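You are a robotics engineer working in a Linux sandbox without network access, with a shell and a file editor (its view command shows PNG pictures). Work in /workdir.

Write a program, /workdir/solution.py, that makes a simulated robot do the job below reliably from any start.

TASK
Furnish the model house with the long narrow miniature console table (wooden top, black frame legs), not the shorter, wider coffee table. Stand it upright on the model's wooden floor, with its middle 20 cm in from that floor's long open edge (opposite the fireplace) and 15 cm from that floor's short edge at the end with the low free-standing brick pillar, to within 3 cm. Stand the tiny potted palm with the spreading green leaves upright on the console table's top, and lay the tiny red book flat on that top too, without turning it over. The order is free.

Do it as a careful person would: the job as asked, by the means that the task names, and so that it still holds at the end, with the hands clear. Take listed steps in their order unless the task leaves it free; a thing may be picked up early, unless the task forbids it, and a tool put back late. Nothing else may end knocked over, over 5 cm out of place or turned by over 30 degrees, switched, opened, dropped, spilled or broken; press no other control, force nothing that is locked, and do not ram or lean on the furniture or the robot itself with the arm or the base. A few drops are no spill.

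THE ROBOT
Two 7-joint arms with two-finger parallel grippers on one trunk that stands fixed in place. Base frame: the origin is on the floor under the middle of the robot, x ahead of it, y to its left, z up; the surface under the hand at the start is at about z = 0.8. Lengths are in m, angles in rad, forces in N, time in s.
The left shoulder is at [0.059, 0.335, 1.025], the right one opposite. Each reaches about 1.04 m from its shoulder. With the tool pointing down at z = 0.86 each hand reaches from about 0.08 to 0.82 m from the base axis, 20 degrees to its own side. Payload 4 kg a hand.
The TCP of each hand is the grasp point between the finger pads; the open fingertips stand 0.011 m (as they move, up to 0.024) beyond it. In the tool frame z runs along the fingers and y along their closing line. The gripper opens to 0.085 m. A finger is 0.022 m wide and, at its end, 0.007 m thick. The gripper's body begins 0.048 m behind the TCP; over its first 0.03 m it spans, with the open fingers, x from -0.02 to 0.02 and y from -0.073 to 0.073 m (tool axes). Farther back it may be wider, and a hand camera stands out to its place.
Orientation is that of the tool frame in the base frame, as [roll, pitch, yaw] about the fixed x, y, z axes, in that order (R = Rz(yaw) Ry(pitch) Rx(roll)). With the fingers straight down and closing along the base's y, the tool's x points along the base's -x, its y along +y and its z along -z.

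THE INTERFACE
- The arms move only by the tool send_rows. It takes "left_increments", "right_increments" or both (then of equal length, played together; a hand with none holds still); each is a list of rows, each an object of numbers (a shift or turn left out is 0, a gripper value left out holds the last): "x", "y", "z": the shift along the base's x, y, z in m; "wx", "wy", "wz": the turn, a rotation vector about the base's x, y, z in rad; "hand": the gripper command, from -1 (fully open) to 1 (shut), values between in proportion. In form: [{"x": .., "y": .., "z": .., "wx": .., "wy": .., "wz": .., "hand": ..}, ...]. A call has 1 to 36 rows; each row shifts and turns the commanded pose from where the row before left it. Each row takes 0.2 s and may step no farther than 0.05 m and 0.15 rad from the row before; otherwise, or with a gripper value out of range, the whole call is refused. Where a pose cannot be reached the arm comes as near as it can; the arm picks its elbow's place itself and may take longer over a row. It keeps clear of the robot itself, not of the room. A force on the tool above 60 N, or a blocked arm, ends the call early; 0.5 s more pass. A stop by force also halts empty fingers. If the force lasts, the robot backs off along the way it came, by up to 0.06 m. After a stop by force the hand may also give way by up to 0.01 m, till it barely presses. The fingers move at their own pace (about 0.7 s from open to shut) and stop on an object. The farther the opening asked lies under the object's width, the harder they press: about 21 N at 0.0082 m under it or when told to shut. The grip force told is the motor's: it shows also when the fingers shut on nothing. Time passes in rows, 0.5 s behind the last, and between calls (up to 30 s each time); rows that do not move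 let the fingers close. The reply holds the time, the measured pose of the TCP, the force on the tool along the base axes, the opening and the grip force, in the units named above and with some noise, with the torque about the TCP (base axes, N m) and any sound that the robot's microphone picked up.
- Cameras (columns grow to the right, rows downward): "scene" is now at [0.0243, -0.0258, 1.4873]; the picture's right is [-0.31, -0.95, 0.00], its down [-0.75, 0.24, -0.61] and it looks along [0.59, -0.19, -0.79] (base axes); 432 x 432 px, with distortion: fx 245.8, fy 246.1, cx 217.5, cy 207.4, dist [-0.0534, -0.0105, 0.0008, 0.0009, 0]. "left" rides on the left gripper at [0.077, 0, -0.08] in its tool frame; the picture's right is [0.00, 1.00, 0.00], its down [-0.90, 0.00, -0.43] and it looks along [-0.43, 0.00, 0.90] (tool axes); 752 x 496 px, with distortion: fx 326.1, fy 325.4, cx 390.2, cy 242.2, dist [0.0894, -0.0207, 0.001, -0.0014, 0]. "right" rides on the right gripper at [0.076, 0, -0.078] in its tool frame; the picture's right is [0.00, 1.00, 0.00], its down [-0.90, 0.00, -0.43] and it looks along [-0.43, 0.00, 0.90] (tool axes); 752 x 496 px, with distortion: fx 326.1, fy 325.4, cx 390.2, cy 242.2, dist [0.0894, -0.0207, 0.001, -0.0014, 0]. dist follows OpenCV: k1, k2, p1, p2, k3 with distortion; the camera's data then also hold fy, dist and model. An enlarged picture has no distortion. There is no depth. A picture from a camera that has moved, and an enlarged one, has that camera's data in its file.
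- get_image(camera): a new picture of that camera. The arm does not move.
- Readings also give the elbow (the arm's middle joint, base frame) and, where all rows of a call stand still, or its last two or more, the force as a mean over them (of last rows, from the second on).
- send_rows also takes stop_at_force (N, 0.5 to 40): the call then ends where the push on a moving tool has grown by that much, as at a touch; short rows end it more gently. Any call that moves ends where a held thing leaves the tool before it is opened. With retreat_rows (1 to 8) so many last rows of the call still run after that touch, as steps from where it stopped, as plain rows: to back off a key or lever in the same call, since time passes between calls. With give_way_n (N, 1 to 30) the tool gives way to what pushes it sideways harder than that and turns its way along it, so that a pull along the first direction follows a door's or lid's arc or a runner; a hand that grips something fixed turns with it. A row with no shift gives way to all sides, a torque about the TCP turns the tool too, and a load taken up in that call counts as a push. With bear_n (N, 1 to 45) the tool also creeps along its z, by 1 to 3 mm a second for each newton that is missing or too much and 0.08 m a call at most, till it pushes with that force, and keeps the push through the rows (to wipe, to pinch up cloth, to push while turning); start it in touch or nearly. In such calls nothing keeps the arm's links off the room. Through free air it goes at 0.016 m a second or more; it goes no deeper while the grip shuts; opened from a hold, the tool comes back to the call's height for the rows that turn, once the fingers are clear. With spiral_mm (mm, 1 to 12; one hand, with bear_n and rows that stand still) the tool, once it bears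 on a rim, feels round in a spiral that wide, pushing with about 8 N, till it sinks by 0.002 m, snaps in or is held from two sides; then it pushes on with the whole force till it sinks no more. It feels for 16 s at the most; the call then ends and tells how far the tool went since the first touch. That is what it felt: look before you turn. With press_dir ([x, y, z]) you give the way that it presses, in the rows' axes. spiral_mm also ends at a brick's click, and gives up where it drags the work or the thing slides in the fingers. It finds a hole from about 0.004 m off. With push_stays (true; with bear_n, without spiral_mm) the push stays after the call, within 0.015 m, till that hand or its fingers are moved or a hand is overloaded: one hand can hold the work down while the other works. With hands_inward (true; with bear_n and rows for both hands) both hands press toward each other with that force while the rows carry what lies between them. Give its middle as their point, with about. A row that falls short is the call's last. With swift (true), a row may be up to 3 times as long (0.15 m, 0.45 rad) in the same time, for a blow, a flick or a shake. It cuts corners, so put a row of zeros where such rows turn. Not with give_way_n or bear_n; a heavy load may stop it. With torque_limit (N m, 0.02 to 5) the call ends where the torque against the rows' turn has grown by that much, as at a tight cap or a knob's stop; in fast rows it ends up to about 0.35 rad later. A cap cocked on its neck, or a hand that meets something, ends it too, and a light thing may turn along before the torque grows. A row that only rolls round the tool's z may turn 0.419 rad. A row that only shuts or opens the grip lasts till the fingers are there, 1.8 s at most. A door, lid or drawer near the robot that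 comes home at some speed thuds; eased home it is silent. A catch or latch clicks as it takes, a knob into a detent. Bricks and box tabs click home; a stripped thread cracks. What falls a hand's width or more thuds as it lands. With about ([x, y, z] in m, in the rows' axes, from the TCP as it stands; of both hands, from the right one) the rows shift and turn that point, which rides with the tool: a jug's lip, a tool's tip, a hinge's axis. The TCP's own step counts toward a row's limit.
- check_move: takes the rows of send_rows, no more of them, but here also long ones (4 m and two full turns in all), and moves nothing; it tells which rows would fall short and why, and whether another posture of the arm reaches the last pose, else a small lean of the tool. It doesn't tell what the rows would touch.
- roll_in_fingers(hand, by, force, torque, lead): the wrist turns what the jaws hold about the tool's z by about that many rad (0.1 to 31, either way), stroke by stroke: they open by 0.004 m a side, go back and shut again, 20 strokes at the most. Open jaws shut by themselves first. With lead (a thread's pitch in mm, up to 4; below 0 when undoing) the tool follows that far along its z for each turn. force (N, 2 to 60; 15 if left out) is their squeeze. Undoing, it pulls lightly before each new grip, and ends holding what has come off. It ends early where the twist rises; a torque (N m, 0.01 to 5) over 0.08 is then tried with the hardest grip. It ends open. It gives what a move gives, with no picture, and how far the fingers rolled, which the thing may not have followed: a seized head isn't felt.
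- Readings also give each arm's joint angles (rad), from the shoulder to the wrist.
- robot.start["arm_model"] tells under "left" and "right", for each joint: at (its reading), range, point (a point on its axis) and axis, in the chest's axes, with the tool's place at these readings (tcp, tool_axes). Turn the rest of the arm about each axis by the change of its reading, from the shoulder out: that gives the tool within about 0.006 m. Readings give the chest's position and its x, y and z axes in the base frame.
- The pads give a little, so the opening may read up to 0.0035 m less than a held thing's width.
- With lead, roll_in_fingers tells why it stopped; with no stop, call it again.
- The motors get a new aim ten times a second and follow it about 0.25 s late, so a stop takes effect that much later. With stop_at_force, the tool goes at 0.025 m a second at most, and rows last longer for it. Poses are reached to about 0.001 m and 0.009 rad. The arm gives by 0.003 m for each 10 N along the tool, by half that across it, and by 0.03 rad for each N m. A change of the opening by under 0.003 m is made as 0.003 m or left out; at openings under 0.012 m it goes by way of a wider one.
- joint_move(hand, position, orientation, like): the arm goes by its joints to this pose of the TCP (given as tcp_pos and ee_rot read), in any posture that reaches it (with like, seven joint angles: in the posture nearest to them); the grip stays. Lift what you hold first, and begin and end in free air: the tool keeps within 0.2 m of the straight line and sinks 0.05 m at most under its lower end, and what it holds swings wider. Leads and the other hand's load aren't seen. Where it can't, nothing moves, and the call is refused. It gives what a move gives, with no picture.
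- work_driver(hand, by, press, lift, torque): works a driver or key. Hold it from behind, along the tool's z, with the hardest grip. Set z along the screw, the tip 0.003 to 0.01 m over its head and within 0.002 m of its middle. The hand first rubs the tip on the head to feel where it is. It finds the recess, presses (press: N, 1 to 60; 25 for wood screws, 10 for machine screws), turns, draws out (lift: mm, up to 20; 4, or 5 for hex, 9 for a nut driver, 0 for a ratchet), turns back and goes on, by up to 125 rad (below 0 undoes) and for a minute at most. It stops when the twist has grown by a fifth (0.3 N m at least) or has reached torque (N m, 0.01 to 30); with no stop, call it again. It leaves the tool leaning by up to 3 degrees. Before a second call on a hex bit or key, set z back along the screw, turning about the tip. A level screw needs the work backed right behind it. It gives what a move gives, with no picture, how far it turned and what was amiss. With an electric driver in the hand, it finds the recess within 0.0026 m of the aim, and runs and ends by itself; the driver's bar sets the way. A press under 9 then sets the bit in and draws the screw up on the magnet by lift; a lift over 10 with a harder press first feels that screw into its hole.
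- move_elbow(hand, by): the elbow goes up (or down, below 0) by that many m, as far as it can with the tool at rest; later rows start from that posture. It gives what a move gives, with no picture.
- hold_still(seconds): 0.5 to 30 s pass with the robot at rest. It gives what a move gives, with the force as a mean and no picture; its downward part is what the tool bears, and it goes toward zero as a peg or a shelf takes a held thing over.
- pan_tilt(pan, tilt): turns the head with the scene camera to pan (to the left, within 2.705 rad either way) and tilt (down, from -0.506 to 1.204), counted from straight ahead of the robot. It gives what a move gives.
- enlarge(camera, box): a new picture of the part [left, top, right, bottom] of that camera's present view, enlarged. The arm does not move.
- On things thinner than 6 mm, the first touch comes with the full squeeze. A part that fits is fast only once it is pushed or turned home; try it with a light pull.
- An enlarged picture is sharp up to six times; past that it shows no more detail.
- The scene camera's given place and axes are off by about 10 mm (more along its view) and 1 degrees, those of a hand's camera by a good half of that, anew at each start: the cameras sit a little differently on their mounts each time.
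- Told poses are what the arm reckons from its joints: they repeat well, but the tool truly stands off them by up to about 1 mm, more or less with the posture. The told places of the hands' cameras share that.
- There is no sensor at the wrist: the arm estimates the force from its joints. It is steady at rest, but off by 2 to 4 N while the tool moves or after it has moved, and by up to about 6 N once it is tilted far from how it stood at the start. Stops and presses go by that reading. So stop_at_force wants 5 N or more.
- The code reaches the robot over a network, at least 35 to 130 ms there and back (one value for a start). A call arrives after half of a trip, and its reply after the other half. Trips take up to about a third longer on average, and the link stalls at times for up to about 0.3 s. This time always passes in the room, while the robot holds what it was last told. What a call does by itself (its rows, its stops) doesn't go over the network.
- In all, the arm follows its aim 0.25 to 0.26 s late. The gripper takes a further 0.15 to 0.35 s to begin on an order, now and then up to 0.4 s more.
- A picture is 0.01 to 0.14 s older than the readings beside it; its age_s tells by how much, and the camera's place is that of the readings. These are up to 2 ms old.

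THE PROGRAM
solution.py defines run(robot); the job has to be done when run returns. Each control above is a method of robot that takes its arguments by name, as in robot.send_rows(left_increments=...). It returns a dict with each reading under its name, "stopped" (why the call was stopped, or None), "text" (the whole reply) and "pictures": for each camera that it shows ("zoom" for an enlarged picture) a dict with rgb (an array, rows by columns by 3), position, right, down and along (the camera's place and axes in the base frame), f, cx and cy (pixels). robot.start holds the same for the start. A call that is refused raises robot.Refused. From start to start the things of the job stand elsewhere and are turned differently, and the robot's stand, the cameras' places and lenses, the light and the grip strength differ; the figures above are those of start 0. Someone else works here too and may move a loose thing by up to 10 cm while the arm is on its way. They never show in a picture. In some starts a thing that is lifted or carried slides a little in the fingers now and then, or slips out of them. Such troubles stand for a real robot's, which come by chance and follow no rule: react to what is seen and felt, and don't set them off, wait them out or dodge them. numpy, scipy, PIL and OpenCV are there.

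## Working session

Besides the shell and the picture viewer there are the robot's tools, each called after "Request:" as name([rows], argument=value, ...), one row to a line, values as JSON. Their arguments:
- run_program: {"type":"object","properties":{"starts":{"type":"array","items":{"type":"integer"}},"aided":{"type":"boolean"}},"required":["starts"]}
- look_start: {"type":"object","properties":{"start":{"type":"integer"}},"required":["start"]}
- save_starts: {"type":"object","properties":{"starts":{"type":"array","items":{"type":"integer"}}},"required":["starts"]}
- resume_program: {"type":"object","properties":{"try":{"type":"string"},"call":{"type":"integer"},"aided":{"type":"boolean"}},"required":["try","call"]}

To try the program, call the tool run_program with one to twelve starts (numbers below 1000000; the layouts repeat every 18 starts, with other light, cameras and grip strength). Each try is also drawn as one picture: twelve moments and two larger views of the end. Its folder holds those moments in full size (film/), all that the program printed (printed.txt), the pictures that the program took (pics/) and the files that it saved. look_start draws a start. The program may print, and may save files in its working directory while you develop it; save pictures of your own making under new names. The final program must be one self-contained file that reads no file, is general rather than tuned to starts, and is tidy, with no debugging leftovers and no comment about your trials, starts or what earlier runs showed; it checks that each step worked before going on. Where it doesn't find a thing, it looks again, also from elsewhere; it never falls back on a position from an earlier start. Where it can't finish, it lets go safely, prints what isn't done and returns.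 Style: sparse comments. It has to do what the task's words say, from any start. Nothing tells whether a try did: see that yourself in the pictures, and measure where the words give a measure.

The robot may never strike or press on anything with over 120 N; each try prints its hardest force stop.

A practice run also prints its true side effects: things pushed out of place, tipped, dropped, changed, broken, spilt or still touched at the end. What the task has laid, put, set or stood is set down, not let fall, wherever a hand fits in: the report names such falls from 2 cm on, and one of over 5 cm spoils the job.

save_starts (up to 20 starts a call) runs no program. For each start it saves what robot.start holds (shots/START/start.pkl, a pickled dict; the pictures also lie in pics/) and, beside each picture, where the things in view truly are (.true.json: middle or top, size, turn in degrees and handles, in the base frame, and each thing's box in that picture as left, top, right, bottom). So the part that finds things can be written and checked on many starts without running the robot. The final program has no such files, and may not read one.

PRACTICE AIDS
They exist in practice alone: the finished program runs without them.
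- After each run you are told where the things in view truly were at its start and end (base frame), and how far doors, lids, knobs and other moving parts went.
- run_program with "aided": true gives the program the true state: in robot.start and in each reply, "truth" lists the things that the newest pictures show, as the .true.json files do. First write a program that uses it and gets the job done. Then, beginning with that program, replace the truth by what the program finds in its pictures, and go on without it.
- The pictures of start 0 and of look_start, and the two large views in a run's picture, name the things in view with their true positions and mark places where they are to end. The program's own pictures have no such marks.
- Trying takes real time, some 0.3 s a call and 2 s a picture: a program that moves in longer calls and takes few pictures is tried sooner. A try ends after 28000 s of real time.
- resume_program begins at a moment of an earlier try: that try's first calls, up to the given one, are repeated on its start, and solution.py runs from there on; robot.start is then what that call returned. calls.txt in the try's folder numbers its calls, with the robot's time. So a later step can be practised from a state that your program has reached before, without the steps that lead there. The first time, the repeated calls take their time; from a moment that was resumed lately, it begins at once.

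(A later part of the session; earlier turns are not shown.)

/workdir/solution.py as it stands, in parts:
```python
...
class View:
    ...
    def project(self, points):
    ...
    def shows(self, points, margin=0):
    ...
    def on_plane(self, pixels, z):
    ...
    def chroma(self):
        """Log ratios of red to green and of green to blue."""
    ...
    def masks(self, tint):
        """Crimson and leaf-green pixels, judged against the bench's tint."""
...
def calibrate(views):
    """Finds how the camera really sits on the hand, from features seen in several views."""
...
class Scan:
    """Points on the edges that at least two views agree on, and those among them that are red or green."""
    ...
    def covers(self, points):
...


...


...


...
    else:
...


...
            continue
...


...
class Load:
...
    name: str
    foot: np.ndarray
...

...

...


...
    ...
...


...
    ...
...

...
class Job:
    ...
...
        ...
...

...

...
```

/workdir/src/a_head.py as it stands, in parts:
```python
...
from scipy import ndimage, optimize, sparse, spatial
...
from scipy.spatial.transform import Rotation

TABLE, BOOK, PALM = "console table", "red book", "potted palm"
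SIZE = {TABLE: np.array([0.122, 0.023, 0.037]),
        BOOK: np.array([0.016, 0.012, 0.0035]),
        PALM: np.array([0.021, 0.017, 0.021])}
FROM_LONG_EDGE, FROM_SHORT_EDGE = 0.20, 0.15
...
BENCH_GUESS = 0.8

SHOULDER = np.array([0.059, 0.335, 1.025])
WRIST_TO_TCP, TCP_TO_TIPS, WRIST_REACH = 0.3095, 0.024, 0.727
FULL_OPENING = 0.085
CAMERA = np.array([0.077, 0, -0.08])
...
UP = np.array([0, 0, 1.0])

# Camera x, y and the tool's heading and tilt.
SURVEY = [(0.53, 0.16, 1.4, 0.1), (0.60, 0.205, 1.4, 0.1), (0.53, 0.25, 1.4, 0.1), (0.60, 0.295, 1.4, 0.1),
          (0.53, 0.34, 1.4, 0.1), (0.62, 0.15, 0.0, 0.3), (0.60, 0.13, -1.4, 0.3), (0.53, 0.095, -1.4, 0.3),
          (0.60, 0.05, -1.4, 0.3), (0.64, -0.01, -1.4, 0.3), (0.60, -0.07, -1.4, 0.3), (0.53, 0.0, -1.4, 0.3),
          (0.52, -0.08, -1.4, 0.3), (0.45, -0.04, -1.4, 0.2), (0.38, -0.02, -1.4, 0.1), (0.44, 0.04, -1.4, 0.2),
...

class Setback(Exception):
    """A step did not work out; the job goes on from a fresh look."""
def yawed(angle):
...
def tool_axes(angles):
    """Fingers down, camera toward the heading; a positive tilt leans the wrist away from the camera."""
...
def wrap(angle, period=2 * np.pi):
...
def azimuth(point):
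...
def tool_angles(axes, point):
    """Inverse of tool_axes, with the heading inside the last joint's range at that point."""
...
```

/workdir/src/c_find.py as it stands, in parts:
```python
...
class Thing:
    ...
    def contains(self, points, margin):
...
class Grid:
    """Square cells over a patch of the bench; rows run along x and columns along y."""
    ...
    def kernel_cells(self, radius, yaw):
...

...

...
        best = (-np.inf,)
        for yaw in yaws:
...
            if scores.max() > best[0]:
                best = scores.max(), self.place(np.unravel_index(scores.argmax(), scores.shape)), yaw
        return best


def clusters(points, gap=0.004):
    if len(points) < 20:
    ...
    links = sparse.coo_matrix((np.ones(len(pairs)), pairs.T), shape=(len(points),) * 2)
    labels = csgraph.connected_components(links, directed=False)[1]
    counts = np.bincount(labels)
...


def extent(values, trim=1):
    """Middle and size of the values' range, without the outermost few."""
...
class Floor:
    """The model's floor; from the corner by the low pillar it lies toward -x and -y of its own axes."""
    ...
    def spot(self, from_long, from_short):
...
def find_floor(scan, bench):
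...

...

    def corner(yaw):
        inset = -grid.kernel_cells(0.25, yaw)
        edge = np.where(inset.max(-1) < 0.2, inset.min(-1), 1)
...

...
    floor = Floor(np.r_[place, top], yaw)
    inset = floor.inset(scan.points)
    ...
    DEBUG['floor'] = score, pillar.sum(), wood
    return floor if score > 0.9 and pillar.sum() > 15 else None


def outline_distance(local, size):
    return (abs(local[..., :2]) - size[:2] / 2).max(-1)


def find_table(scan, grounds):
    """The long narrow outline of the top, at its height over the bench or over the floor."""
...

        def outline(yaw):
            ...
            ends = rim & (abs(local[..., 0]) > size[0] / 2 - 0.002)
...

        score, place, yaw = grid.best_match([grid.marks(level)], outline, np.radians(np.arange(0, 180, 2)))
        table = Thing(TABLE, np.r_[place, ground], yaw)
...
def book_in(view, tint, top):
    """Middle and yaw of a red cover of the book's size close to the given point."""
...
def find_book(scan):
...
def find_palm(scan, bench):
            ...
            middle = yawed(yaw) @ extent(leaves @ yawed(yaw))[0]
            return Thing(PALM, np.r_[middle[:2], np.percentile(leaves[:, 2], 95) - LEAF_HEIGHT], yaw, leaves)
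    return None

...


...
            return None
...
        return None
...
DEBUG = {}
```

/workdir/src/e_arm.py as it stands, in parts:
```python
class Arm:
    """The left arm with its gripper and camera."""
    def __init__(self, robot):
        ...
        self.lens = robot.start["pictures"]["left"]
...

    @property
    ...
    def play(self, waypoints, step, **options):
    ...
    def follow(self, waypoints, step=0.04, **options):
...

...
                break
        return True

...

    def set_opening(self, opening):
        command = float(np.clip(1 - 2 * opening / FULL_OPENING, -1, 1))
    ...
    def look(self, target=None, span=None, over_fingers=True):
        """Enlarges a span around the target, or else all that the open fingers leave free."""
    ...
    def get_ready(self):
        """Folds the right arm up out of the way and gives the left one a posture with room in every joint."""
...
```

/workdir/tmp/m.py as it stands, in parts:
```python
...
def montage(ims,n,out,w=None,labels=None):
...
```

View /workdir/tmp/v.png

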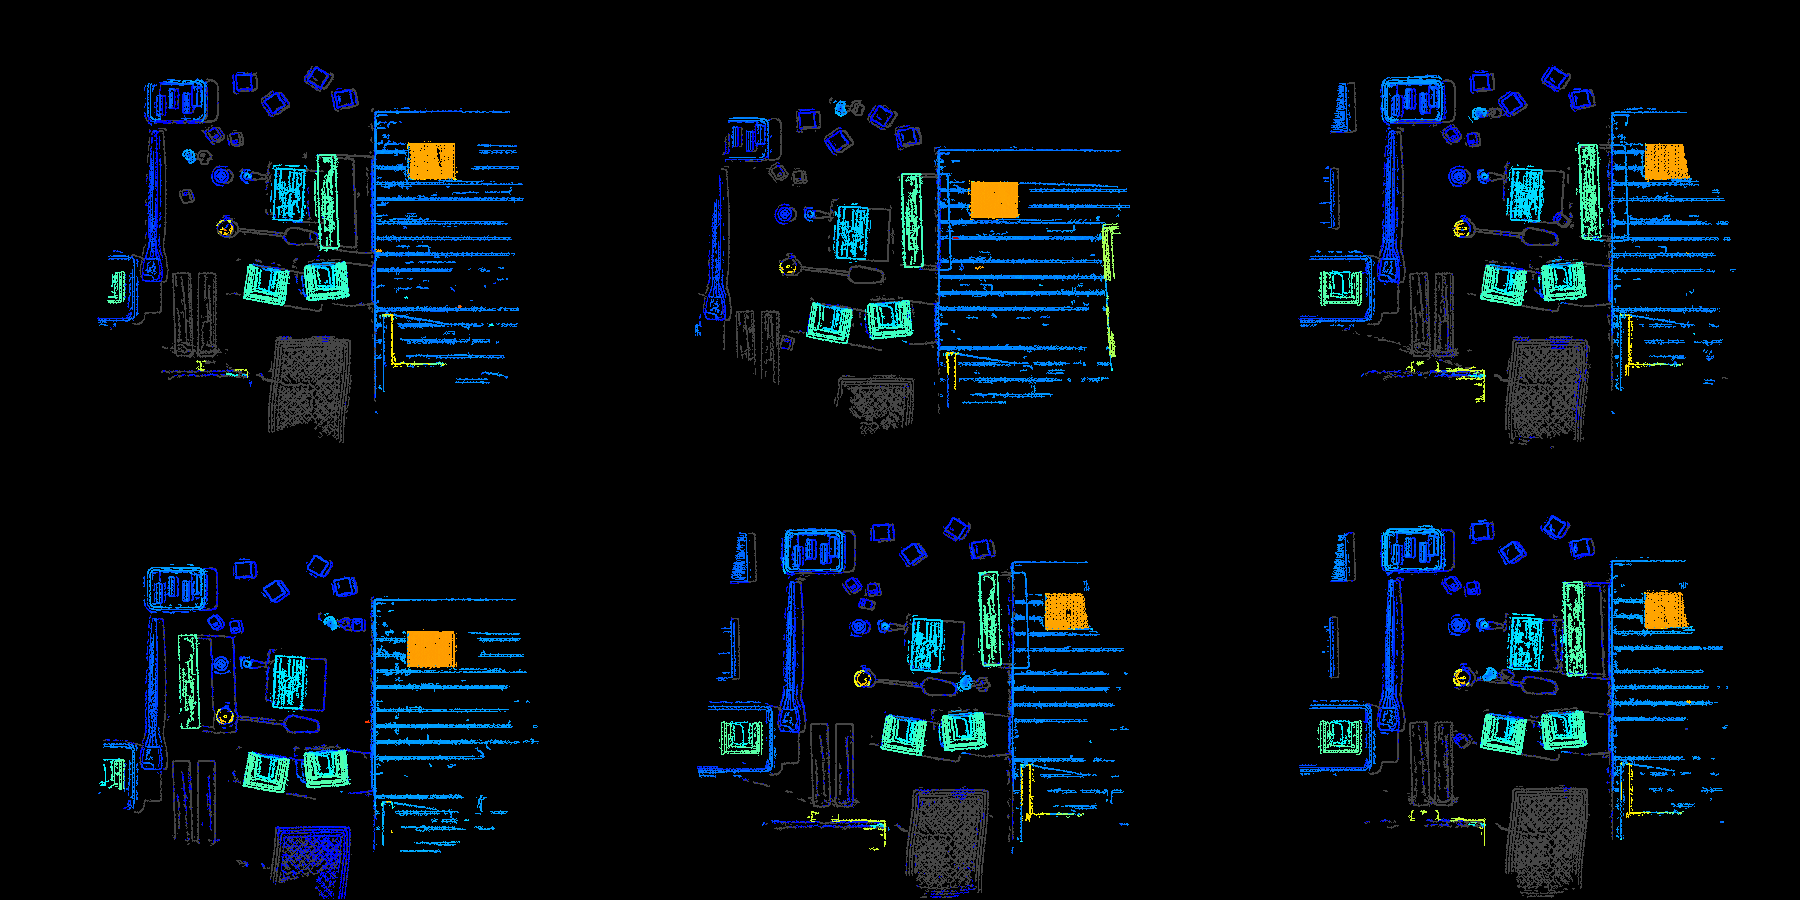

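```bash
cd /workdir; python3 - <<'E'
s=open('src/c_find.py').read()
a=s.index('    def best_match('); b=s.index('def clusters(')
s=s[:a]+'''    def marks(self, points):
        marked = np.zeros(self.shape, np.uint8)
        marked[tuple(self.index(points).T)] = 1
        return cv2.dilate(marked, np.ones((3, 3)))

    def best_match(self, images, kernels_at, yaws):
        """Score, place and yaw at which the kernels fit the images best."""
        best = (-np.inf,)
        for yaw in yaws:
            scores = sum(cv2.filter2D(np.float32(image), -1, np.float32(kernel), borderType=cv2.BORDER_CONSTANT)
                         for image, kernel in zip(images, kernels_at(yaw)))
            if scores.max() > best[0]:
                best = scores.max(), self.place(np.unravel_index(scores.argmax(), scores.shape)), yaw
        return best


'''+s[b:]
a=s.index('    def corner(yaw):'); b=s.index('    floor = Floor(')
s=s[:a]+'''    images = wood, grid.marks(scan.points[abs(scan.points[:, 2] - top) < 0.003])

    def corner(yaw):
        inset = -grid.kernel_cells(0.25, yaw)
        edge = np.where(inset.max(-1) < 0.2, inset.min(-1), 1)
        band, line = np.sign(edge) * (abs(edge) < 0.015), abs(edge) < 0.0015
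        return band / abs(band).sum(), line / line.sum()

    yaw = grid.best_match(images, corner, np.radians(np.arange(-45, 46, 1.5)))[2]
    score, place, yaw = grid.best_match(images, corner, yaw + np.radians(np.arange(-1.5, 1.6, 0.25)))
'''+s[b:]
s=s.replace('score > 0.45 and','score > 0.9 and')
s=s.replace('''        marked = np.zeros(grid.shape, np.uint8)
        marked[tuple(grid.index(level).T)] = 1

        def outline''','''
        def outline''')
s=s.replace("return 0.8 * rim / rim.sum() + 0.2 * ends / ends.sum() - around / around.sum()","return [0.8 * rim / rim.sum() + 0.2 * ends / ends.sum() - 0.7 * around / around.sum()]")
s=s.replace("grid.best_match(cv2.dilate(marked, np.ones((3, 3))), outline,","grid.best_match([grid.marks(level)], outline,")
s=s.replace("np.percentile(leaves[:, 2], 95)], yaw, leaves)","np.percentile(leaves[:, 2], 95) - LEAF_HEIGHT], yaw, leaves)")
s=s.replace("DEBUG = {}\n",'''

def table_offset(view, table, toward):
    """How far the top lies to the side of where it was seen, judged by the half toward the camera."""
    length, width, height = SIZE[TABLE]
    along, across = np.mgrid[0.01:length / 2 + 0.015:0.0005, -0.03:0.0301:0.0005]
    points = table.foot + np.stack([along, across, np.full_like(along, height)], -1) @ yawed(toward).T
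    top = cv2.remap(np.log(cv2.GaussianBlur(view.rgb, (0, 0), 1).astype(np.float32) + 25),
                    np.float32(view.project(points)), None, cv2.INTER_LINEAR, borderMode=cv2.BORDER_REPLICATE)
    sides = np.linalg.norm(np.gradient(top[along[:, 0] < length / 2 - 0.005].mean(0), axis=0), axis=1)
    ends = np.linalg.norm(np.gradient(top[:, abs(across[0]) < 0.008].mean(1), axis=0), axis=1)
    sides, apart = ndimage.maximum_filter(sides, 3), round(width / 0.0005)
    pairs = np.minimum(sides[:-apart], sides[apart:])
    offset = across[0, pairs.argmax()] + width / 2
    end = ends[abs(along[:, 0] - length / 2) < 0.004].max()
    DEBUG['offset'] = offset, pairs.max(), end
    return offset if abs(offset) < 0.004 and min(pairs.max(), end) > 0.025 else None


def offset_in_close_up(view, tint, thing, heading):
    """How far the thing lies to the heading's left of where it was seen; None if it is not there any more."""
    left = yawed(heading)[:, 1]
    if thing.name == TABLE:
        return table_offset(view, thing, heading)
    if thing.name == BOOK:
        fit = book_in(view, tint, thing.foot + SIZE[BOOK][2] * UP)
        if fit is None or abs(wrap(fit[2] - thing.yaw, np.pi)) > 0.2:
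            return None
        return (fit[:2] - thing.foot[:2]) @ left[:2]
    middle = thing.points.mean(0)
    leaves = view.on_plane(np.argwhere(view.masks(tint)[PALM])[:, ::-1], middle[2])
    leaves = leaves[np.linalg.norm(leaves - middle, axis=1) < 0.018]
    if len(leaves) < 200 or np.linalg.norm(leaves.mean(0) - middle) > 0.006:
        return None
    return extent(leaves @ left, 0.3)[0] - extent(thing.points @ left)[0]
DEBUG = {}
''')
open('src/c_find.py','w').write(s)

s=open('src/a_head.py').read()
s=s.replace('FLOOR_THICKNESS = 0.012\n','FLOOR_THICKNESS, LEAF_HEIGHT = 0.012, 0.0172\n')
s=s.replace("from scipy.spatial.transform","from scipy.sparse import csgraph\nfrom scipy.spatial.transform")
s=s.replace("UP = np.array([0, 0, 1.0])\n","CAMERA_HEIGHT, TRAVEL_HEIGHT = 0.35, 0.25\nUP = np.array([0, 0, 1.0])\n")
s=s.replace("(0.45, -0.05, -1.4, 0.2), (0.44, 0.03, -1.4, 0.2), (0.46, 0.10, -1.4, 0.1)]","(0.45, -0.04, -1.4, 0.2), (0.38, -0.02, -1.4, 0.1), (0.44, 0.04, -1.4, 0.2),\n          (0.37, 0.07, -1.4, 0.1), (0.45, 0.12, -1.4, 0.1), (0.40, 0.17, -1.4, 0.1)]")
open('src/a_head.py','w').write(s)
s=open('src/c_find.py').read().replace('sparse.csgraph.','csgraph.'); open('src/c_find.py','w').write(s)
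E
cat > src/d_plan.py <<'E'


def hand_boxes(opening):
    """Boxes round the gripper and its camera, as low and high corners in tool axes from the fingertips."""
    half = opening * 500
    # Millimetres: from and to above the tips, behind, ahead, to each side.
    parts = np.array([(0, 6, 11.5, 11.5, half + 7), (6, 37, 11.5, 11.5, half + 14), (37, 50, 14.5, 14.5, half + 34),
                      (50, 62, 14.5, 14.5, half + 41), (62, 78, 20, 20, half + 50), (78, 104, 20, 20, 69),
                      (104, 300, 52, 40, 69), (104, 150, 0, 104, 14), (150, 300, 0, 90, 46)]) / 1000
    start, end, behind, ahead, side = parts.T
    return np.stack([np.column_stack([-behind, -side, -end]), np.column_stack([ahead, side, -start])], 1)


def corners(box):
    return np.array(list(itertools.product(*box.T)))


def obstacles_near(cloud, foot):
    """Columns of points for all that stands higher than the foot and could meet a hand there."""
    points = cloud[(cloud[:, 2] > foot[2] + 0.003) & (np.linalg.norm(cloud[:, :2] - foot[:2], axis=1) < 0.2)]
    points = points[np.argsort(-points[:, 2])]
    tops = points[np.unique(np.round(points[:, :2] / 0.0015), axis=0, return_index=True)[1]]
    columns = np.vstack([tops - drop * UP for drop in np.arange(0, 0.2, 0.01)]) - foot
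    near = np.linalg.norm(columns[:, :2], axis=1) < 0.06 + 2 * columns[:, 2]
    return columns[near & (columns[:, 2] > 0.003)] + foot


def gaps(points, tcp, axes, opening):
    local = np.float32((points - tcp) @ axes - [0, 0, TCP_TO_TIPS]).T
    return np.min([np.maximum(low[:, None] - local, local - high[:, None]).max(0)
                   for low, high in np.float32(hand_boxes(opening))], 0)


def room(points, foot, tcp, axes, opening):
    """The hand's clearance in millimetres, and a rating that also minds flat things."""
    distances = gaps(points, tcp, axes, opening) * 1000
    flat = points[:, 2] < foot[2] + 0.0055
    tall, low = (np.sort(np.r_[distances[part], 99, 99])[1] for part in (~flat, flat))
    return tall, min(tall, 4) * 2 + min(tall, 10) * 0.5 + np.clip(low, -3, 2) * 0.6


def spare_reach(tcp, axes):
    return WRIST_REACH - np.linalg.norm(tcp - WRIST_TO_TCP * axes[:, 2] - SHOULDER, axis=-1)


def comfortable(tcp, angles, lift=0.03):
    return spare_reach(tcp + lift * UP, tool_axes(angles)) > 0 and abs(angles[0] - azimuth(tcp)) < 2.5


@dataclass
class Grasp:
    tcp: np.ndarray
    angles: np.ndarray
    width: float
    opening: float


def grasp_options(thing):
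    """Heading, tilt, shift along the heading, width between the pads, and the price of each choice."""
    if thing.name == TABLE:
        for turn, tilt, shift in itertools.product((0, np.pi), (0, 0.15, -0.15, 0.3, 0.45), np.arange(-2, 3) * 0.012):
            yield thing.yaw + turn, tilt, shift, SIZE[TABLE][1], 6 * abs(tilt) + 120 * abs(shift)
    elif thing.name == BOOK:
        for quarter, tilt, shift in itertools.product(range(4), (0, 0.1, 0.2), np.arange(-2, 3) * 0.003):
            price = quarter % 2 + 30 * tilt + 300 * abs(shift - 0.025 * tilt)
            yield thing.yaw + quarter * np.pi / 2, tilt, shift, SIZE[BOOK][1 - quarter % 2], price
    else:
        for turn, tilt, shift in itertools.product(np.arange(24) * np.pi / 12, (0, 0.15, -0.15, 0.3), (0, 0.003, -0.003)):
            width = extent(thing.points @ yawed(thing.yaw + turn)[:, 1])[1]
            price = 1.5 * abs(np.sin(2 * turn)) + 0.7 * abs(np.cos(turn)) + 6 * abs(tilt) + 400 * abs(shift)
            yield thing.yaw + turn, tilt, shift, width, price


def plan_grasp(thing, cloud):
    points = obstacles_near(cloud, thing.foot)
    # Heights over the foot: of the fingers' lowest corner, and of where the pads meet the thing.
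    lowest, contact = {TABLE: (0.021, 0.034), BOOK: (0, 0.002), PALM: (0.002, 0.014)}[thing.name]
    best = (-np.inf, None)
    for heading, tilt, shift, width, price in grasp_options(thing):
        axes = tool_axes([heading, tilt, 0])
        middle = thing.foot + contact * UP + shift * yawed(heading)[:, 0]
        if thing.name == PALM:
            middle += axes[:, 1] * extent((thing.points - middle) @ axes[:, 1])[0]
        depth = (contact - lowest - 0.011 * abs(np.sin(tilt))) / np.cos(tilt)
        tcp = middle + (depth - TCP_TO_TIPS) * axes[:, 2]
        angles = tool_angles(axes, tcp)
        if not comfortable(tcp, angles):
            continue
        for slack, extra in ((0.011, 0), (0.007, 1.0)):
            clearance, rating = room(points, thing.foot, tcp, axes, width + slack)
            rating -= price + extra + 0.3 * abs(angles[0] - azimuth(tcp))
            if clearance > -1 and rating > best[0]:
                best = rating, Grasp(tcp, angles, width, width + slack)
                DEBUG['grasp'] = round(float(clearance), 1), round(float(rating), 1), round(shift, 3)
    if best[1] is None:
        raise Setback(f"no room to take the {thing.name}")
    return best[1]


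@dataclass
class Load:
    """A held thing: its foot and its own axes in the tool frame."""
    name: str
    foot: np.ndarray
    frame: np.ndarray
    opening: float

    def tool_pose(self, foot, yaw):
        """The tool's pose that has the thing upright there."""
        axes = yawed(yaw) @ self.frame.T
        tcp = foot - axes @ self.foot
        return tcp, tool_angles(axes, tcp)

    def bodies(self, axes):
        """Corners of the hand's and the thing's boxes, from the thing's foot in base axes."""
        own = corners(SIZE[self.name] * np.array([[-0.5, -0.5, 0], [0.5, 0.5, 1]])) @ self.frame.T
        hand = [corners(box) + [0, 0, TCP_TO_TIPS] - self.foot for box in hand_boxes(self.opening - 0.007)]
        return [body @ axes.T for body in [own] + hand]


def plan_placing(load, options, cloud):
    """Picks among (foot, yaw, price) the one with the most room and reach."""
    points = obstacles_near(cloud, np.mean([foot for foot, _, _ in options], 0))
    best = (-np.inf, None)
    for foot, yaw, price in options:
        tcp, angles = load.tool_pose(foot, yaw)
        if comfortable(tcp, angles):
            clearance, rating = room(points, foot, tcp, tool_axes(angles), load.opening)
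            rating -= price + 0.3 * abs(angles[0] - azimuth(tcp))
            if clearance > 0 and rating > best[0]:
                best = rating, (foot, yaw)
    if best[1] is None:
        raise Setback(f"no room to set the {load.name} down")
    return best[1]


def plan_carry(load, start, end, cloud, ground_at):
    """Waypoints that keep the load low: round things rather than over them, turning where there is room."""
    feet = [tcp + tool_axes(angles) @ load.foot for tcp, angles in (start, end)]
    grid = Grid(feet, 0.004, 0.2)
    cells = np.insert(grid.cells(), 2, 0, -1)
    ground = ground_at(cells)
    heights = ground.astype(np.float32)
    index = grid.index(cloud)
    inside = ((index >= 0) & (index < grid.shape)).all(1)
    np.maximum.at(heights, tuple(index[inside].T), cloud[inside, 2])
    headroom = 0.014 if load.name == TABLE else 0.008
    between = (abs(cells - np.mean(feet, 0))[..., :2] < abs(feet[1] - feet[0])[:2] / 2 + 0.08).all(-1)

    def lowest(angles):
        """Least height of the foot over each cell, and the price of a step there."""
        axes, level = tool_axes(angles), np.full(grid.shape, -np.inf)
        for body in load.bodies(axes):
            outline = cv2.convexHull(np.int32(np.round(body[:, 1::-1] / grid.cell)))
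            radius = int(abs(outline).max()) + 2
            kernel = cv2.fillConvexPoly(np.zeros((2 * radius + 1,) * 2, np.uint8), outline + radius, 1)
            kernel = cv2.dilate(kernel, np.ones((3, 3), np.uint8))
            level = np.maximum(level, cv2.dilate(heights, kernel) - body[:, 2].min() + headroom)
        tight = ndimage.maximum_filter(level, 5) - level > 0.01
        usable = between & (spare_reach(cells + level[..., None] * UP - axes @ load.foot, axes) > 0)
        return level, 1 + ((level - ground) / 0.02) ** 2 + 0.7 * tight + 1000 * ~usable

    numbers = np.arange(heights.size).reshape(grid.shape)
    links = [(numbers[:, :-1], numbers[:, 1:], 1), (numbers[:-1], numbers[1:], 1),
             (numbers[:-1, :-1], numbers[1:, 1:], 1.41), (numbers[:-1, 1:], numbers[1:, :-1], 1.41)]
    a, b, length = np.hstack([(p.ravel(), q.ravel(), np.full(p.size, d)) for p, q, d in links])
    a, b = a.astype(int), b.astype(int)
    stages = [lowest(angles) for angles in np.linspace(start[1], end[1], 2 + int(abs(end[1] - start[1]).sum() / 0.3))]
    searches = [csgraph.dijkstra(sparse.coo_matrix((length * (price.flat[a] + price.flat[b]) / 2, (a, b)),
                                                   shape=(heights.size,) * 2),
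                                 directed=False, indices=numbers[tuple(grid.index(foot))], return_predecessors=True)
                for foot, (_, price) in zip(feet, (stages[0], stages[-1]))]
    turning_level, turning_price = np.max(stages, 0).reshape(2, -1)
    turning = np.argmin(searches[0][0] + searches[1][0] + 10 * turning_price)
    legs = []
    for foot, (_, angles), (level, _), (_, before) in zip(feet, (start, end), (stages[0], stages[-1]), searches):
        path = [turning]
        while before[path[-1]] >= 0:
            path.append(before[path[-1]])
        levels = level.flat[path]
        levels[0] = turning_level[turning]
        places = cells.reshape(-1, 3)[path] + ndimage.maximum_filter(levels, 9)[:, None] * UP
        places = np.vstack([places[::3], np.r_[foot[:2], places[-1, 2]]])
        legs.append([(place - tool_axes(angles) @ load.foot, angles) for place in places])
    return legs[0][::-1] + legs[1]
E
cat > src/f_job.py <<'E'


class Job:
    def __init__(self, robot):
        self.arm = Arm(robot)
        self.bench, self.tint, self.floor = BENCH_GUESS, None, None
        self.cloud = np.empty((0, 3))
        self.last_seen = {}
        self.table = self.load = None
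        self.undone = [TABLE, BOOK, PALM]

    def ground_at(self, points):
        return np.where((self.floor.inset(points) > 0).all(-1), self.floor.corner[2], self.bench)

    def column(self, tcp, angles):
        """Waypoints straight up to the travel height, drawn in toward the shoulder where reach runs out."""
        waypoints, axes = [], tool_axes(angles)
        for z in np.arange(self.bench + TRAVEL_HEIGHT, tcp[2] + 0.01, -0.035)[::-1]:
            tcp = np.r_[tcp[:2], z]
            while spare_reach(tcp, axes) < 0.002:
                tcp = tcp - 0.002 * yawed(azimuth(tcp))[:, 0]
            waypoints.append((tcp, angles))
        return waypoints

    def rise(self):
        waypoints = self.column(self.arm.tcp, self.arm.angles)
        if waypoints:
            self.arm.follow(waypoints)
        if self.arm.width < FULL_OPENING - 0.005:
            self.arm.set_opening(FULL_OPENING)

    def views_from(self, stations, target=None, span=None):
        self.rise()
        views = []
        for x, y, heading, tilt in stations:
            angles = np.array([heading, tilt, 0])
            self.arm.follow([(np.array([x, y, self.bench + CAMERA_HEIGHT]) - tool_axes(angles) @ CAMERA, angles)])
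            views.append(self.arm.look(target, span))
        return views

    def take_in(self, scan):
        """Puts a scan into the map and names the things of the job that it shows."""
        high = scan.points[:, 2] > self.bench + 0.03
        fresh = np.vstack([scan.points[~high]] + clusters(scan.points[high], 0.008))
        old = self.cloud
        confirmed = spatial.cKDTree(fresh).query(old, distance_upper_bound=0.012)[0] < 1
        self.cloud = np.vstack([old[~scan.covers(old) | (confirmed & (old[:, 2] > self.bench + 0.075))], fresh])
        things = find_table(scan, (self.bench, self.floor.corner[2])), find_book(scan), find_palm(scan, self.bench)
        things = {thing.name: thing for thing in things if thing}
        self.last_seen.update({name: thing.foot for name, thing in things.items()})
        return things

    def survey(self):
        """Looks over the bench and the house; the first time, this also calibrates the camera."""
        views = self.views_from(SURVEY)
        if self.floor:
            return self.take_in(Scan(views, self.bench, self.tint))
        self.arm.mount, features = calibrate(views)
        self.tint = np.median([view.chroma()[::8, ::8] for view in views[:6]], (0, 1, 2))
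        self.bench = np.percentile(features[:, 2], 15)
        scan = Scan(views, self.bench, self.tint)
        levels = scan.points[abs(scan.points[:, 2] - self.bench) < 0.005, 2]
        self.bench = max(np.arange(levels.min(), levels.max(), 0.0002), key=lambda z: (abs(levels - z) < 0.0008).sum())
        self.floor = find_floor(scan, self.bench)
        if not self.floor:
            raise Setback("the floor's corner by the low pillar was not seen")
        return self.take_in(scan)

    def scan(self, point, span=0.32, twist=0.0):
        distance, bearing = np.linalg.norm((point - SHOULDER)[:2]), azimuth(point)
        tilt = 0.2 + 1.8 * max(distance - 0.69, 0)
        heading = bearing + (1.4 if distance < 0.47 or point[1] > 0.28 else 0)
        offsets = np.array([[-0.04, -0.045, 0], [0.04, -0.045, 0], [0.04, 0.045, 0], [-0.04, 0.045, 0]]) @ yawed(twist).T
        places = point + (offsets - [CAMERA_HEIGHT * np.tan(tilt - 0.17), 0, 0]) @ yawed(heading).T
        views = self.views_from([(x, y, heading, tilt) for x, y, _ in places], point + 0.015 * UP, span)
        return self.take_in(Scan(views, self.bench, self.tint))

    def searches(self, name):
        """Ever wider looks for a thing, yielding what each one shows."""
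        middle = self.last_seen.get(name, np.array([0.55, 0.1, self.bench]))
        yield self.scan(middle, 0.5, 0.6)
        yield self.survey()
        places = [np.array([x, y, self.bench]) for x in (0.38, 0.55, 0.72) for y in np.arange(-0.25, 0.36, 0.2)]
        for place in sorted(places, key=lambda p: np.linalg.norm(p - middle)):
            from_long, from_short = self.floor.inset(place)
            clear_of_walls = from_short < 0 or (from_long < 0.24 and from_short < 0.22)
            if clear_of_walls and np.linalg.norm((place - SHOULDER)[:2]) < 0.85:
                yield self.scan(place, 0.5)

    def locate(self, name):
        """A fresh, centred look at the thing and at what stands round it."""
        searches = self.searches(name)
        for _ in range(4):
            point = self.last_seen.get(name)
            thing = None if point is None else self.scan(point).get(name)
            if thing and np.linalg.norm((thing.foot - point)[:2]) < 0.03:
                return thing
            if not thing and not any(name in things for things in searches):
                break
        raise Setback(f"the {name} was not found")

    def squeeze(self, width):
        """Shuts the fingers just enough for a firm hold."""
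        arm = self.arm
        for opening in (width - 0.0035, width - 0.007) if width > 0.015 else (width - 0.004,):
            arm.set_opening(opening)
            if arm.width > opening + 0.0018 and arm.holding():
                break
        return arm.holding()

    def pick(self, thing):
        arm, name = self.arm, thing.name
        others = self.cloud[~thing.contains(self.cloud, 0.002 if name == BOOK else 0.004)]
        grasp = plan_grasp(thing, others)
        hover = grasp.tcp + (0.025 if name == BOOK else 0.04) * UP
        arm.set_opening(grasp.opening)
        way = self.column(grasp.tcp, grasp.angles)
        way = [waypoint for waypoint in way[::-1] if waypoint[0][2] > hover[2]]
        hover = hover if spare_reach(hover, tool_axes(grasp.angles)) > 0 else hover - 0.01 * UP
        arm.follow(way + [(hover, grasp.angles)], 0.03)
        ahead, left = yawed(grasp.angles[0]).T[:2]
        target = thing.foot + SIZE[name][2] * UP + 0.035 * ahead * (name == TABLE)
        view = arm.look(target, 0.16 if name == TABLE else 0.07, over_fingers=False)
        offset = offset_in_close_up(view, self.tint, thing, grasp.angles[0])
        if offset is None:
            raise Setback(f"the {name} is no longer where it was seen")
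        tcp, foot = grasp.tcp + offset * left, thing.foot + offset * left
        above = 0 if name == TABLE else 0.004
        arm.follow([(np.r_[tcp[:2], hover[2]], grasp.angles), (tcp + above * UP, grasp.angles)], 0.006, stop_at_force=8)
        if name != TABLE:
            rest = 0.002 if name == PALM else 0
            arm.touch_down(tcp[2] - rest, 0.003)
            foot[2] += arm.tcp[2] + rest - tcp[2]
            arm.follow([(np.r_[tcp[:2], arm.tcp[2] + max(rest, 0.0003)], grasp.angles)])
        self.load = Load(name, (foot - arm.tcp) @ arm.axes, arm.axes.T @ yawed(thing.yaw), grasp.opening)
        if not self.squeeze(grasp.width):
            raise Setback(f"the fingers missed the {name}")
        self.cloud = others

    def carry(self, foot, yaw):
        """Brings the load to just over its place."""
        arm, load = self.arm, self.load
        end = load.tool_pose(foot, yaw)
        for _ in range(4):
            way = plan_carry(load, (arm.tcp, arm.angles), end, self.cloud, self.ground_at)
            stopped = arm.play(way + [(end[0] + 0.008 * UP, end[1])], 0.018)
            self.last_seen[load.name] = np.r_[arm.tcp[:2], self.ground_at(arm.tcp)]
            if not arm.holding():
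                raise Setback(f"the {load.name} slipped out")
            if not stopped and np.linalg.norm(arm.tcp - end[0]) < 0.012:
                return end[0]
        raise Setback(f"the {load.name} could not be brought to its place")

    def set_down(self, options):
        tcp = self.carry(*plan_placing(self.load, options, self.cloud))
        if not self.arm.touch_down(tcp[2], 0.008):
            raise Setback(f"nothing bears the {self.load.name}")
        self.let_go()

    def let_go(self):
        arm, load, self.load = self.arm, self.load, None
        arm.set_opening(load.opening)
        arm.follow([(arm.tcp + 0.027 * UP, arm.angles)], 0.006)

    def places_for(self, name):
        """Where the thing may go, as foot, yaw and price."""
        if name == TABLE:
            goal = self.floor.spot(FROM_LONG_EDGE, FROM_SHORT_EDGE)
            return [(goal, self.floor.yaw + k * np.pi / 2, 4 * (k % 2)) for k in range(4)]
        along = yawed(self.table.yaw)[:, 0]
        along = along * np.sign(along @ (self.table.foot - SHOULDER))
        best = -0.034 if name == BOOK else 0.005
        options = []
        for shift in best + np.arange(-0.1, 0.1, 0.005):
            foot = self.table.foot + shift * along + SIZE[TABLE][2] * UP
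            for turn in np.arange(4) * np.pi / 2 if abs(shift) < 0.047 else ():
                across = yawed(turn)[:, 1] if name == BOOK else [0, 1, 0]
                yaw = self.table.yaw + turn
                if name == PALM:
                    yaw -= np.arctan2(*self.load.frame[1, :2]) * np.sign(1)
                options.append((foot, yaw, 60 * abs(shift - best) + 2 * (turn % np.pi > 1)))
        return options

    def inspect(self):
        """Looks at the table's place and notes what is left to do."""
        goal = self.floor.spot(FROM_LONG_EDGE, FROM_SHORT_EDGE)
        things = self.scan(goal, 0.3)
        self.table = table = things.get(TABLE)
        self.undone = []
        if not table or np.linalg.norm(table.foot - goal) > 0.018:
            self.undone.append(TABLE)
        for name in (BOOK, PALM):
            local = table.local(things[name].foot) - SIZE[TABLE][2] * UP if table and name in things else None
            if local is None or (abs(local) > [0.054, 0.008, 0.003]).any():
                self.undone.append(name)

    def recover(self):
        """Sets down whatever is still held, on the nearest free ground, and draws the hand up."""
        arm = self.arm
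        if self.load and arm.holding():
            foot = arm.tcp + arm.axes @ self.load.foot
            yaw = np.arctan2(*(arm.axes @ self.load.frame)[1::-1, 0])
            spots = [foot + [x, y, 0] for x, y in itertools.product(np.arange(-0.08, 0.09, 0.02), repeat=2)]
            self.set_down([(np.r_[s[:2], self.ground_at(s)], yaw, 50 * np.linalg.norm(s - foot)) for s in spots])
        elif self.load:
            self.let_go()
        self.rise()

    def work(self):
        self.arm.get_ready()
        for _ in range(16):
            try:
                self.recover()
                if not self.floor:
                    self.survey()
                self.inspect()
                if not self.undone:
                    return
                name = self.undone[0]
                self.pick(self.locate(name))
                self.set_down(self.places_for(name))
            except Setback as setback:
                print(setback)


def run(robot):
    job = Job(robot)
    job.work()
    print("Not done: " + ", ".join(job.undone) if job.undone else "Done.")
E
python3 - <<'E'
s=open('/workdir/src/f_job.py').read()
a=s.index("        options = []\n        for shift in best"); b=s.index("    def inspect(")
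s=s[:a]+'''        # The palm's yaw is free, so the fingers get to close across the top.
        closing = self.load.frame[1]
        yaw = self.table.yaw + (np.arctan2(closing[0], closing[1]) if name == PALM else 0)
        return [(self.table.foot + shift * along + SIZE[TABLE][2] * UP, yaw + k * np.pi / 2,
                 60 * abs(shift - best) + 2 * (k % 2)) for shift in np.arange(-0.045, 0.046, 0.005) for k in range(4)]

'''+s[b:]
open('/workdir/src/f_job.py','w').write(s)
s=open('/workdir/src/e_arm.py').read()
a=s.index("    def touch_down("); b=s.index("    def set_opening(")
s=s[:a]+'''    def touch_down(self, expected, beyond):
        """Creeps down to a little beyond the expected height; true if something held the hand up."""
        bottom = np.r_[self.tcp[:2], expected - beyond], self.angles
        for _ in range(4):
            before = self.tcp[2]
            if not self.play([bottom], 0.001, stop_at_force=5):
                return False
            if self.tcp[2] < expected + 0.0025 or self.tcp[2] > before - 0.001:
                break
        return True

    def holding(self):
        return self.reading["left_gripper_force"] > 6 and self.width > self.asked + 0.0008

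'''+s[b:]
s=s.replace("        self.mount = np.zeros(6)\n","        self.mount, self.asked = np.zeros(6), FULL_OPENING\n")
open('/workdir/src/e_arm.py','w').write(s)
E
cat > src/z_dev.py <<'E'


# ---- development harness ----
import pickle, time, traceback
_run = run
def run(robot):
    out = open('dev.txt', 'w'); truth = {}; keep = []; n = [0]
    KEY = {TABLE: 'miniature console table', PALM: 'miniature potted palm', BOOK: 'miniature book'}
    def log(*a):
        print('#%d' % n[0], *[np.round(x, 4).tolist() if isinstance(x, np.ndarray) else x for x in a], file=out, flush=True)
    def note(x):
        for t in x.get('truth') or []:
            if t['name'] == 'miniature book' and any(abs(t['centre'][0] - a - dx) < .003 and abs(t['centre'][1] - b - dy) < .003 for a, b in ((.664, .137), (.67, .164)) for dx in (0, -.05) for dy in (0, .05, .1)): continue
            truth[t['name']] = t
    def tr(name):
        t = truth.get(KEY[name]); return t and (t['centre'], t['yaw'], t['tilt'])
    class W:
        start = robot.start; Refused = robot.Refused
        def __getattr__(s, k):
            def f(**kw):
                x = getattr(robot, k)(**kw); n[0] += 1; note(x)
                if x.get('stopped'): log('   stop:', x['stopped'][:75], x.get('left_tcp_pos'), x.get('left_width'), x.get('left_gripper_force'))
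                return x
            return f
    note(robot.start)
    def hook(cls, name, after):
        old = getattr(cls, name) if cls else globals()[name]
        def new(*a, **k):
            t = time.time()
            try: r = old(*a, **k)
            except Setback as e:
                if name in ('pick', 'set_down', 'locate', 'inspect', 'survey'): log('SETBACK in', name, e)
                raise
            after(r, *a); return r
        setattr(cls, name, new) if cls else globals().__setitem__(name, new)
    def took(r, job, scan):
        log('scan', len(scan.views), DEBUG.pop('table', ''), *[(k[-5:], t.foot.round(4).tolist(), round(np.degrees(t.yaw)), tr(k) or '') for k, t in r.items()])
        pickle.dump((scan, dict(truth), job.bench, job.floor, job.arm.mount), open('scan%03d.pkl' % n[0], 'wb'))
    hook(Job, 'take_in', took)
    hook(Job, 'survey', lambda r, j: log('survey', round(j.bench, 4), j.floor.spot(.2, .15), DEBUG['floor'][:2], j.arm.mount * 1e3))
    hook(Job, 'inspect', lambda r, j: log('undone', j.undone))
    hook(None, 'plan_grasp', lambda g, t, c: log('grasp', t.name, g.tcp, g.angles, round(g.width, 4), round(g.opening, 4), DEBUG['grasp']))
    hook(None, 'offset_in_close_up', lambda r, *a: log('offset', r, DEBUG.pop('offset', '')))
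    def held(tag):
        def f(r, j, *a):
            name = j.load.name; v = j.arm.look(j.arm.tcp + j.arm.axes[:, 2] * .014, .12 if name == TABLE else .05, False) if 'truth' in robot.start else None
            log(tag, name, j.arm.tcp, j.arm.angles, j.arm.width, j.arm.reading['left_gripper_force'], tr(name))
            keep.append((tag, name, v, j.arm.tcp, j.arm.axes, tr(name))); pickle.dump(keep, open('held.pkl', 'wb'))
        return f
    hook(Job, 'pick', held('picked')); hook(Job, 'carry', held('carried'))
    def way(r, load, *a):
        p = np.array([w[0] + tool_axes(w[1]) @ load.foot for w in r]); log('way', len(p), 'len %.2f' % np.linalg.norm(np.diff(p, axis=0), axis=1).sum(), 'z', ((p[::3, 2] - .8) * 1e3).round().astype(int))
        pickle.dump((load, a[0], a[1], a[2], p), open('way%03d.pkl' % n[0], 'wb'))
    hook(None, 'plan_carry', way)
    hook(None, 'plan_placing', lambda r, *a: log('place', r[0], round(r[1], 2)))
    hook(Arm, 'touch_down', lambda r, arm, e, b: log('touch', r, 'off %.1f' % ((arm.tcp[2] - e) * 1e3)))
    try: _run(W())
    except Exception: log(traceback.format_exc()); raise
E
cat > build.sh <<'E'
cd /workdir; cat src/[a-f]_*.py > solution.py; [ "$1" = final ] || cat src/z_dev.py >> solution.py; python3 -c "import ast;ast.parse(open('solution.py').read())"
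E
sh build.sh; cd tmp; cat > a.py <<'E'
from t import *
for n in [46,48,50,52,53,54]:
    S,T,bench,m=pickle.load(open(f'/workdir/data/s{n}.pkl','rb')); s=S['global']; bench+=.0008
    DEBUG.clear(); fl=find_floor(s,bench)
    g=np.array(T['model right room floor']['top'])+[.015,-.05,0]
    print(n,'floor',DEBUG['floor'][:2],fl and ((fl.spot(.2,.15)-g)*1e3).round(1))
    cloud=s.points
    for th in [find_table(s,[bench,bench+.012]),find_book(s),find_palm(s,bench)]:
        cloud=cloud[~th.contains(cloud,.002 if th.name==BOOK else .004)]; t=time.time()
        gr=plan_grasp(th,cloud); ax=tool_axes(gr.angles); ld=Load(th.name,(th.foot-gr.tcp)@ax,ax.T@yawed(th.yaw),gr.opening); t1=time.time()
        way=plan_carry(ld,(gr.tcp,gr.angles),ld.tool_pose(fl.spot(.2,.15),th.yaw-gr.angles[0]),cloud,lambda p:np.where((fl.inset(p)>0).all(-1),fl.corner[2],bench))
        p=np.array([w[0]+tool_axes(w[1])@ld.foot for w in way])
        print('   ',th.name[-5:],gr.angles.round(2)[:2],round(gr.opening,4),DEBUG['grasp'],'%.1f %.1f'%(t1-t,time.time()-t1),((p[::3,2]-bench)*1e3).round().astype(int))
E
python3 a.py
```

```text
46 floor (np.float32(1.6095484), np.int64(6592)) [-0.6  2.  -0.5]Traceback (most recent call last):
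  File "/workdir/tmp/a.py", line 10, in <module>
    gr=plan_grasp(th,cloud); ax=tool_axes(gr.angles); ld=Load(th.name,(th.foot-gr.tcp)@ax,ax.T@yawed(th.yaw),gr.opening); t1=time.time()
  File "/workdir/src/d_plan.py", line 96, in plan_grasp
    raise Setback(f"no room to take the {thing.name}")
t.Setback: no room to take the console table
```

```bash
cd /workdir/tmp; cat > b.py <<'E'
from t import *
S,T,bench,m=pickle.load(open(f'/workdir/data/s46.pkl','rb')); s=S['global']; bench+=.0008
th=find_table(s,[bench,bench+.012]); cloud=s.points[~th.contains(s.points,.004)]
P=obstacles_near(cloud,th.foot); ax=tool_axes([th.yaw,0,0]); tcp=th.foot+[0,0,.045]
g=gaps(P,tcp,ax,.034); print(th.foot,th.yaw,len(P)); k=np.argsort(g)[:12]; print(np.c_[g[k],th.local(P[k])].round(4))
print(comfortable(tcp,tool_angles(ax,tcp)),tool_angles(ax,tcp),spare_reach(tcp,ax))
E
python3 b.py
```

```text
[0.58146051 0.0629532  0.79822803] 0.035906585039886633 11543
[[-0.0106 -0.0009  0.017   0.0378]
 [-0.0098  0.0017  0.0162  0.0375]
 [-0.0095 -0.002   0.0169  0.0375]
 [-0.0091  0.0024  0.0173  0.0367]
 [-0.0087  0.0028  0.0163  0.0378]
 [-0.0076 -0.0039  0.0163  0.038 ]
 [-0.0076  0.0039  0.0164  0.0381]
 [-0.0068  0.0047  0.0176  0.037 ]
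 [-0.0063 -0.0052  0.0162  0.0375]
 [-0.0056  0.0059  0.0177  0.038 ]
 [-0.0055  0.006   0.0165  0.0392]
 [-0.0046 -0.0069  0.0172  0.0384]]
True [ 0.03590659 -0.          0.        ] 0.12426549033726852
```

```bash
cd /workdir; sed -i 's/others = self.cloud\[~thing.contains(self.cloud, 0.002 if name == BOOK else 0.004)\]/others = self.cloud[~thing.contains(self.cloud, {TABLE: 0.008, BOOK: 0.003, PALM: 0.004}[name])]/' src/f_job.py; cd tmp; sed -i 's/.002 if th.name==BOOK else .004/{TABLE: 0.008, BOOK: 0.003, PALM: 0.004}[th.name]/' a.py; python3 a.py
```

```text
46 floor (np.float32(1.6095484), np.int64(6592)) [-0.6  2.  -0.5]
    table [ 0.04 -0.  ] 0.034 (3.9, 9.3, np.float64(0.012)) 0.3 0.0 [16 27 83 48 29 29 28 28]
     book [-1.25  0.1 ] 0.027 (4.6, 4.6, np.float64(-0.006)) 0.1 0.1 [16 16 15 20 12  8  8 12 13 23 23 23 21 21]
     palm [-0.92 -0.  ] 0.0292 (8.4, 13.1, 0) 0.4 0.1 [11 13 12 11 10  9 20 23 23 23 21 21]
48 floor (np.float32(1.7308776), np.int64(11034)) [-2.4 -0.2 -0.9]
    table [ 0.03 -0.15] 0.034 (7.3, 8.9, np.float64(0.024)) 0.3 0.0 [17 18 51 53 53 92 92 29 32 32]
     book [ 1.3 -0. ] 0.027 (9.2, 8.9, np.float64(0.003)) 0.1 0.1 [11 11  9 12 12 12 22 38 38 23 23 23 23]
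     palm [ 0.25 -0.  ] 0.025 (12.3, 13.4, 0) 0.2 0.0 [12 12  9  8 20 20 18 21 37 23 23 23 23 23]
50 floor (np.float32(1.2584596), np.int64(4351)) [-0.2 -2.   0.6]
    table [ 0.04 -0.  ] 0.034 (6.6, 12.3, np.float64(0.0)) 0.3 0.0 [28 30 30 28 35 35 28 41]
     book [ 0.94 -0.  ] 0.023 (1.5, -0.3, np.float64(0.006)) 0.5 0.0 [28 14 22 22 22 22 22 43]
     palm [-0.89 -0.  ] 0.0252 (6.0, 10.1, 0.003) 0.4 0.1 [25 12  9  8 10 24 24 21 21 20 29 41]
52 floor (np.float32(1.6462791), np.int64(8326)) [-1.1  2.5  2.3]
    table [ 0.04 -0.  ] 0.034 (13.6, 14.1, np.float64(0.0)) 0.1 0.0 [15 27 30 37 37 37 31 48 50 75 62 28 27 27]
     book [-1.58 -0.  ] 0.027 (7.0, 11.4, np.float64(0.0)) 0.5 0.1 [22 23 38 38 23 22 21 21]
     palm [-1.82 -0.  ] 0.0268 (12.7, 11.9, 0) 1.9 0.1 [11 11  8 23 23 23 22 21 21]
53 floor (np.float32(1.2074034), np.int64(0)) NoneTraceback (most recent call last):
  File "/workdir/tmp/a.py", line 11, in <module>
    way=plan_carry(ld,(gr.tcp,gr.angles),ld.tool_pose(fl.spot(.2,.15),th.yaw-gr.angles[0]),cloud,lambda p:np.where((fl.inset(p)>0).all(-1),fl.corner[2],bench))
                                                      ^^^^^^^
AttributeError: 'NoneType' object has no attribute 'spot'
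```

```bash
cd /workdir/tmp; cat > b.py <<'E'
from t import *
ims=[]
for n in [50,53,52]:
    S,T,bench,m=pickle.load(open(f'/workdir/data/s{n}.pkl','rb')); s=S['global']; bench+=.0008
    fl=find_floor(s,bench); ims.append(cv2.resize(((DEBUG['floor'][2][::-1,::-1]+1)*127).astype(np.uint8),None,fx=1.3,fy=1.3))
    print(n,s.tint,np.median([v.chroma()[::8,::8] for v in s.views[:6]],(0,1,2)))
montage(ims,3,'/workdir/tmp/v.png')
for n in [46,48,50,52,53,54,36,37,39,40,41,42,43,44,45]:
    S,T,bench,m=pickle.load(open(f'/workdir/data/s{n}.pkl','rb'))
    d=np.array(T['model right room floor']['top'])-[.485,-.15,.812]
    for k,s in S.items():
        P=s.points[s.points[:,2]>bench+.044]-d
        out=[]
        for c in clusters(P,.008):
            mid=c.mean(0)
            if np.hypot(mid[0]-.545,mid[1]-.15)<.015 or mid[0]<.44 or mid[1]<-.27 or (abs(mid[0]-.635)<.03 and abs(mid[1]+.125)<.04): continue
            out.append((len(c),mid.round(3).tolist()))
        if out: print(n,k[-6:],out)
E
python3 b.py
```

```text
50 [0.15099907 0.22911358] [0.14310074 0.19797754]
53 [0.16705418 0.30294943] [0.15665388 0.29376125]
52 [0.13205957 0.23742008] [0.12386942 0.22868347]
46 global [(28, [0.516, -0.055, 0.891])]
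48 global [(30, [0.543, -0.106, 0.891]), (25, [0.582, -0.074, 0.957])]
54 global [(22, [0.514, -0.152, 0.883])]
40 global [(103, [0.549, 0.319, 0.891])]
40 d palm [(109, [0.451, 0.102, 0.849])]
42 goal [(46, [0.49, -0.163, 0.952])]
44 e book [(26, [0.507, 0.305, 0.863]), (20, [0.506, 0.3, 0.873])]
```

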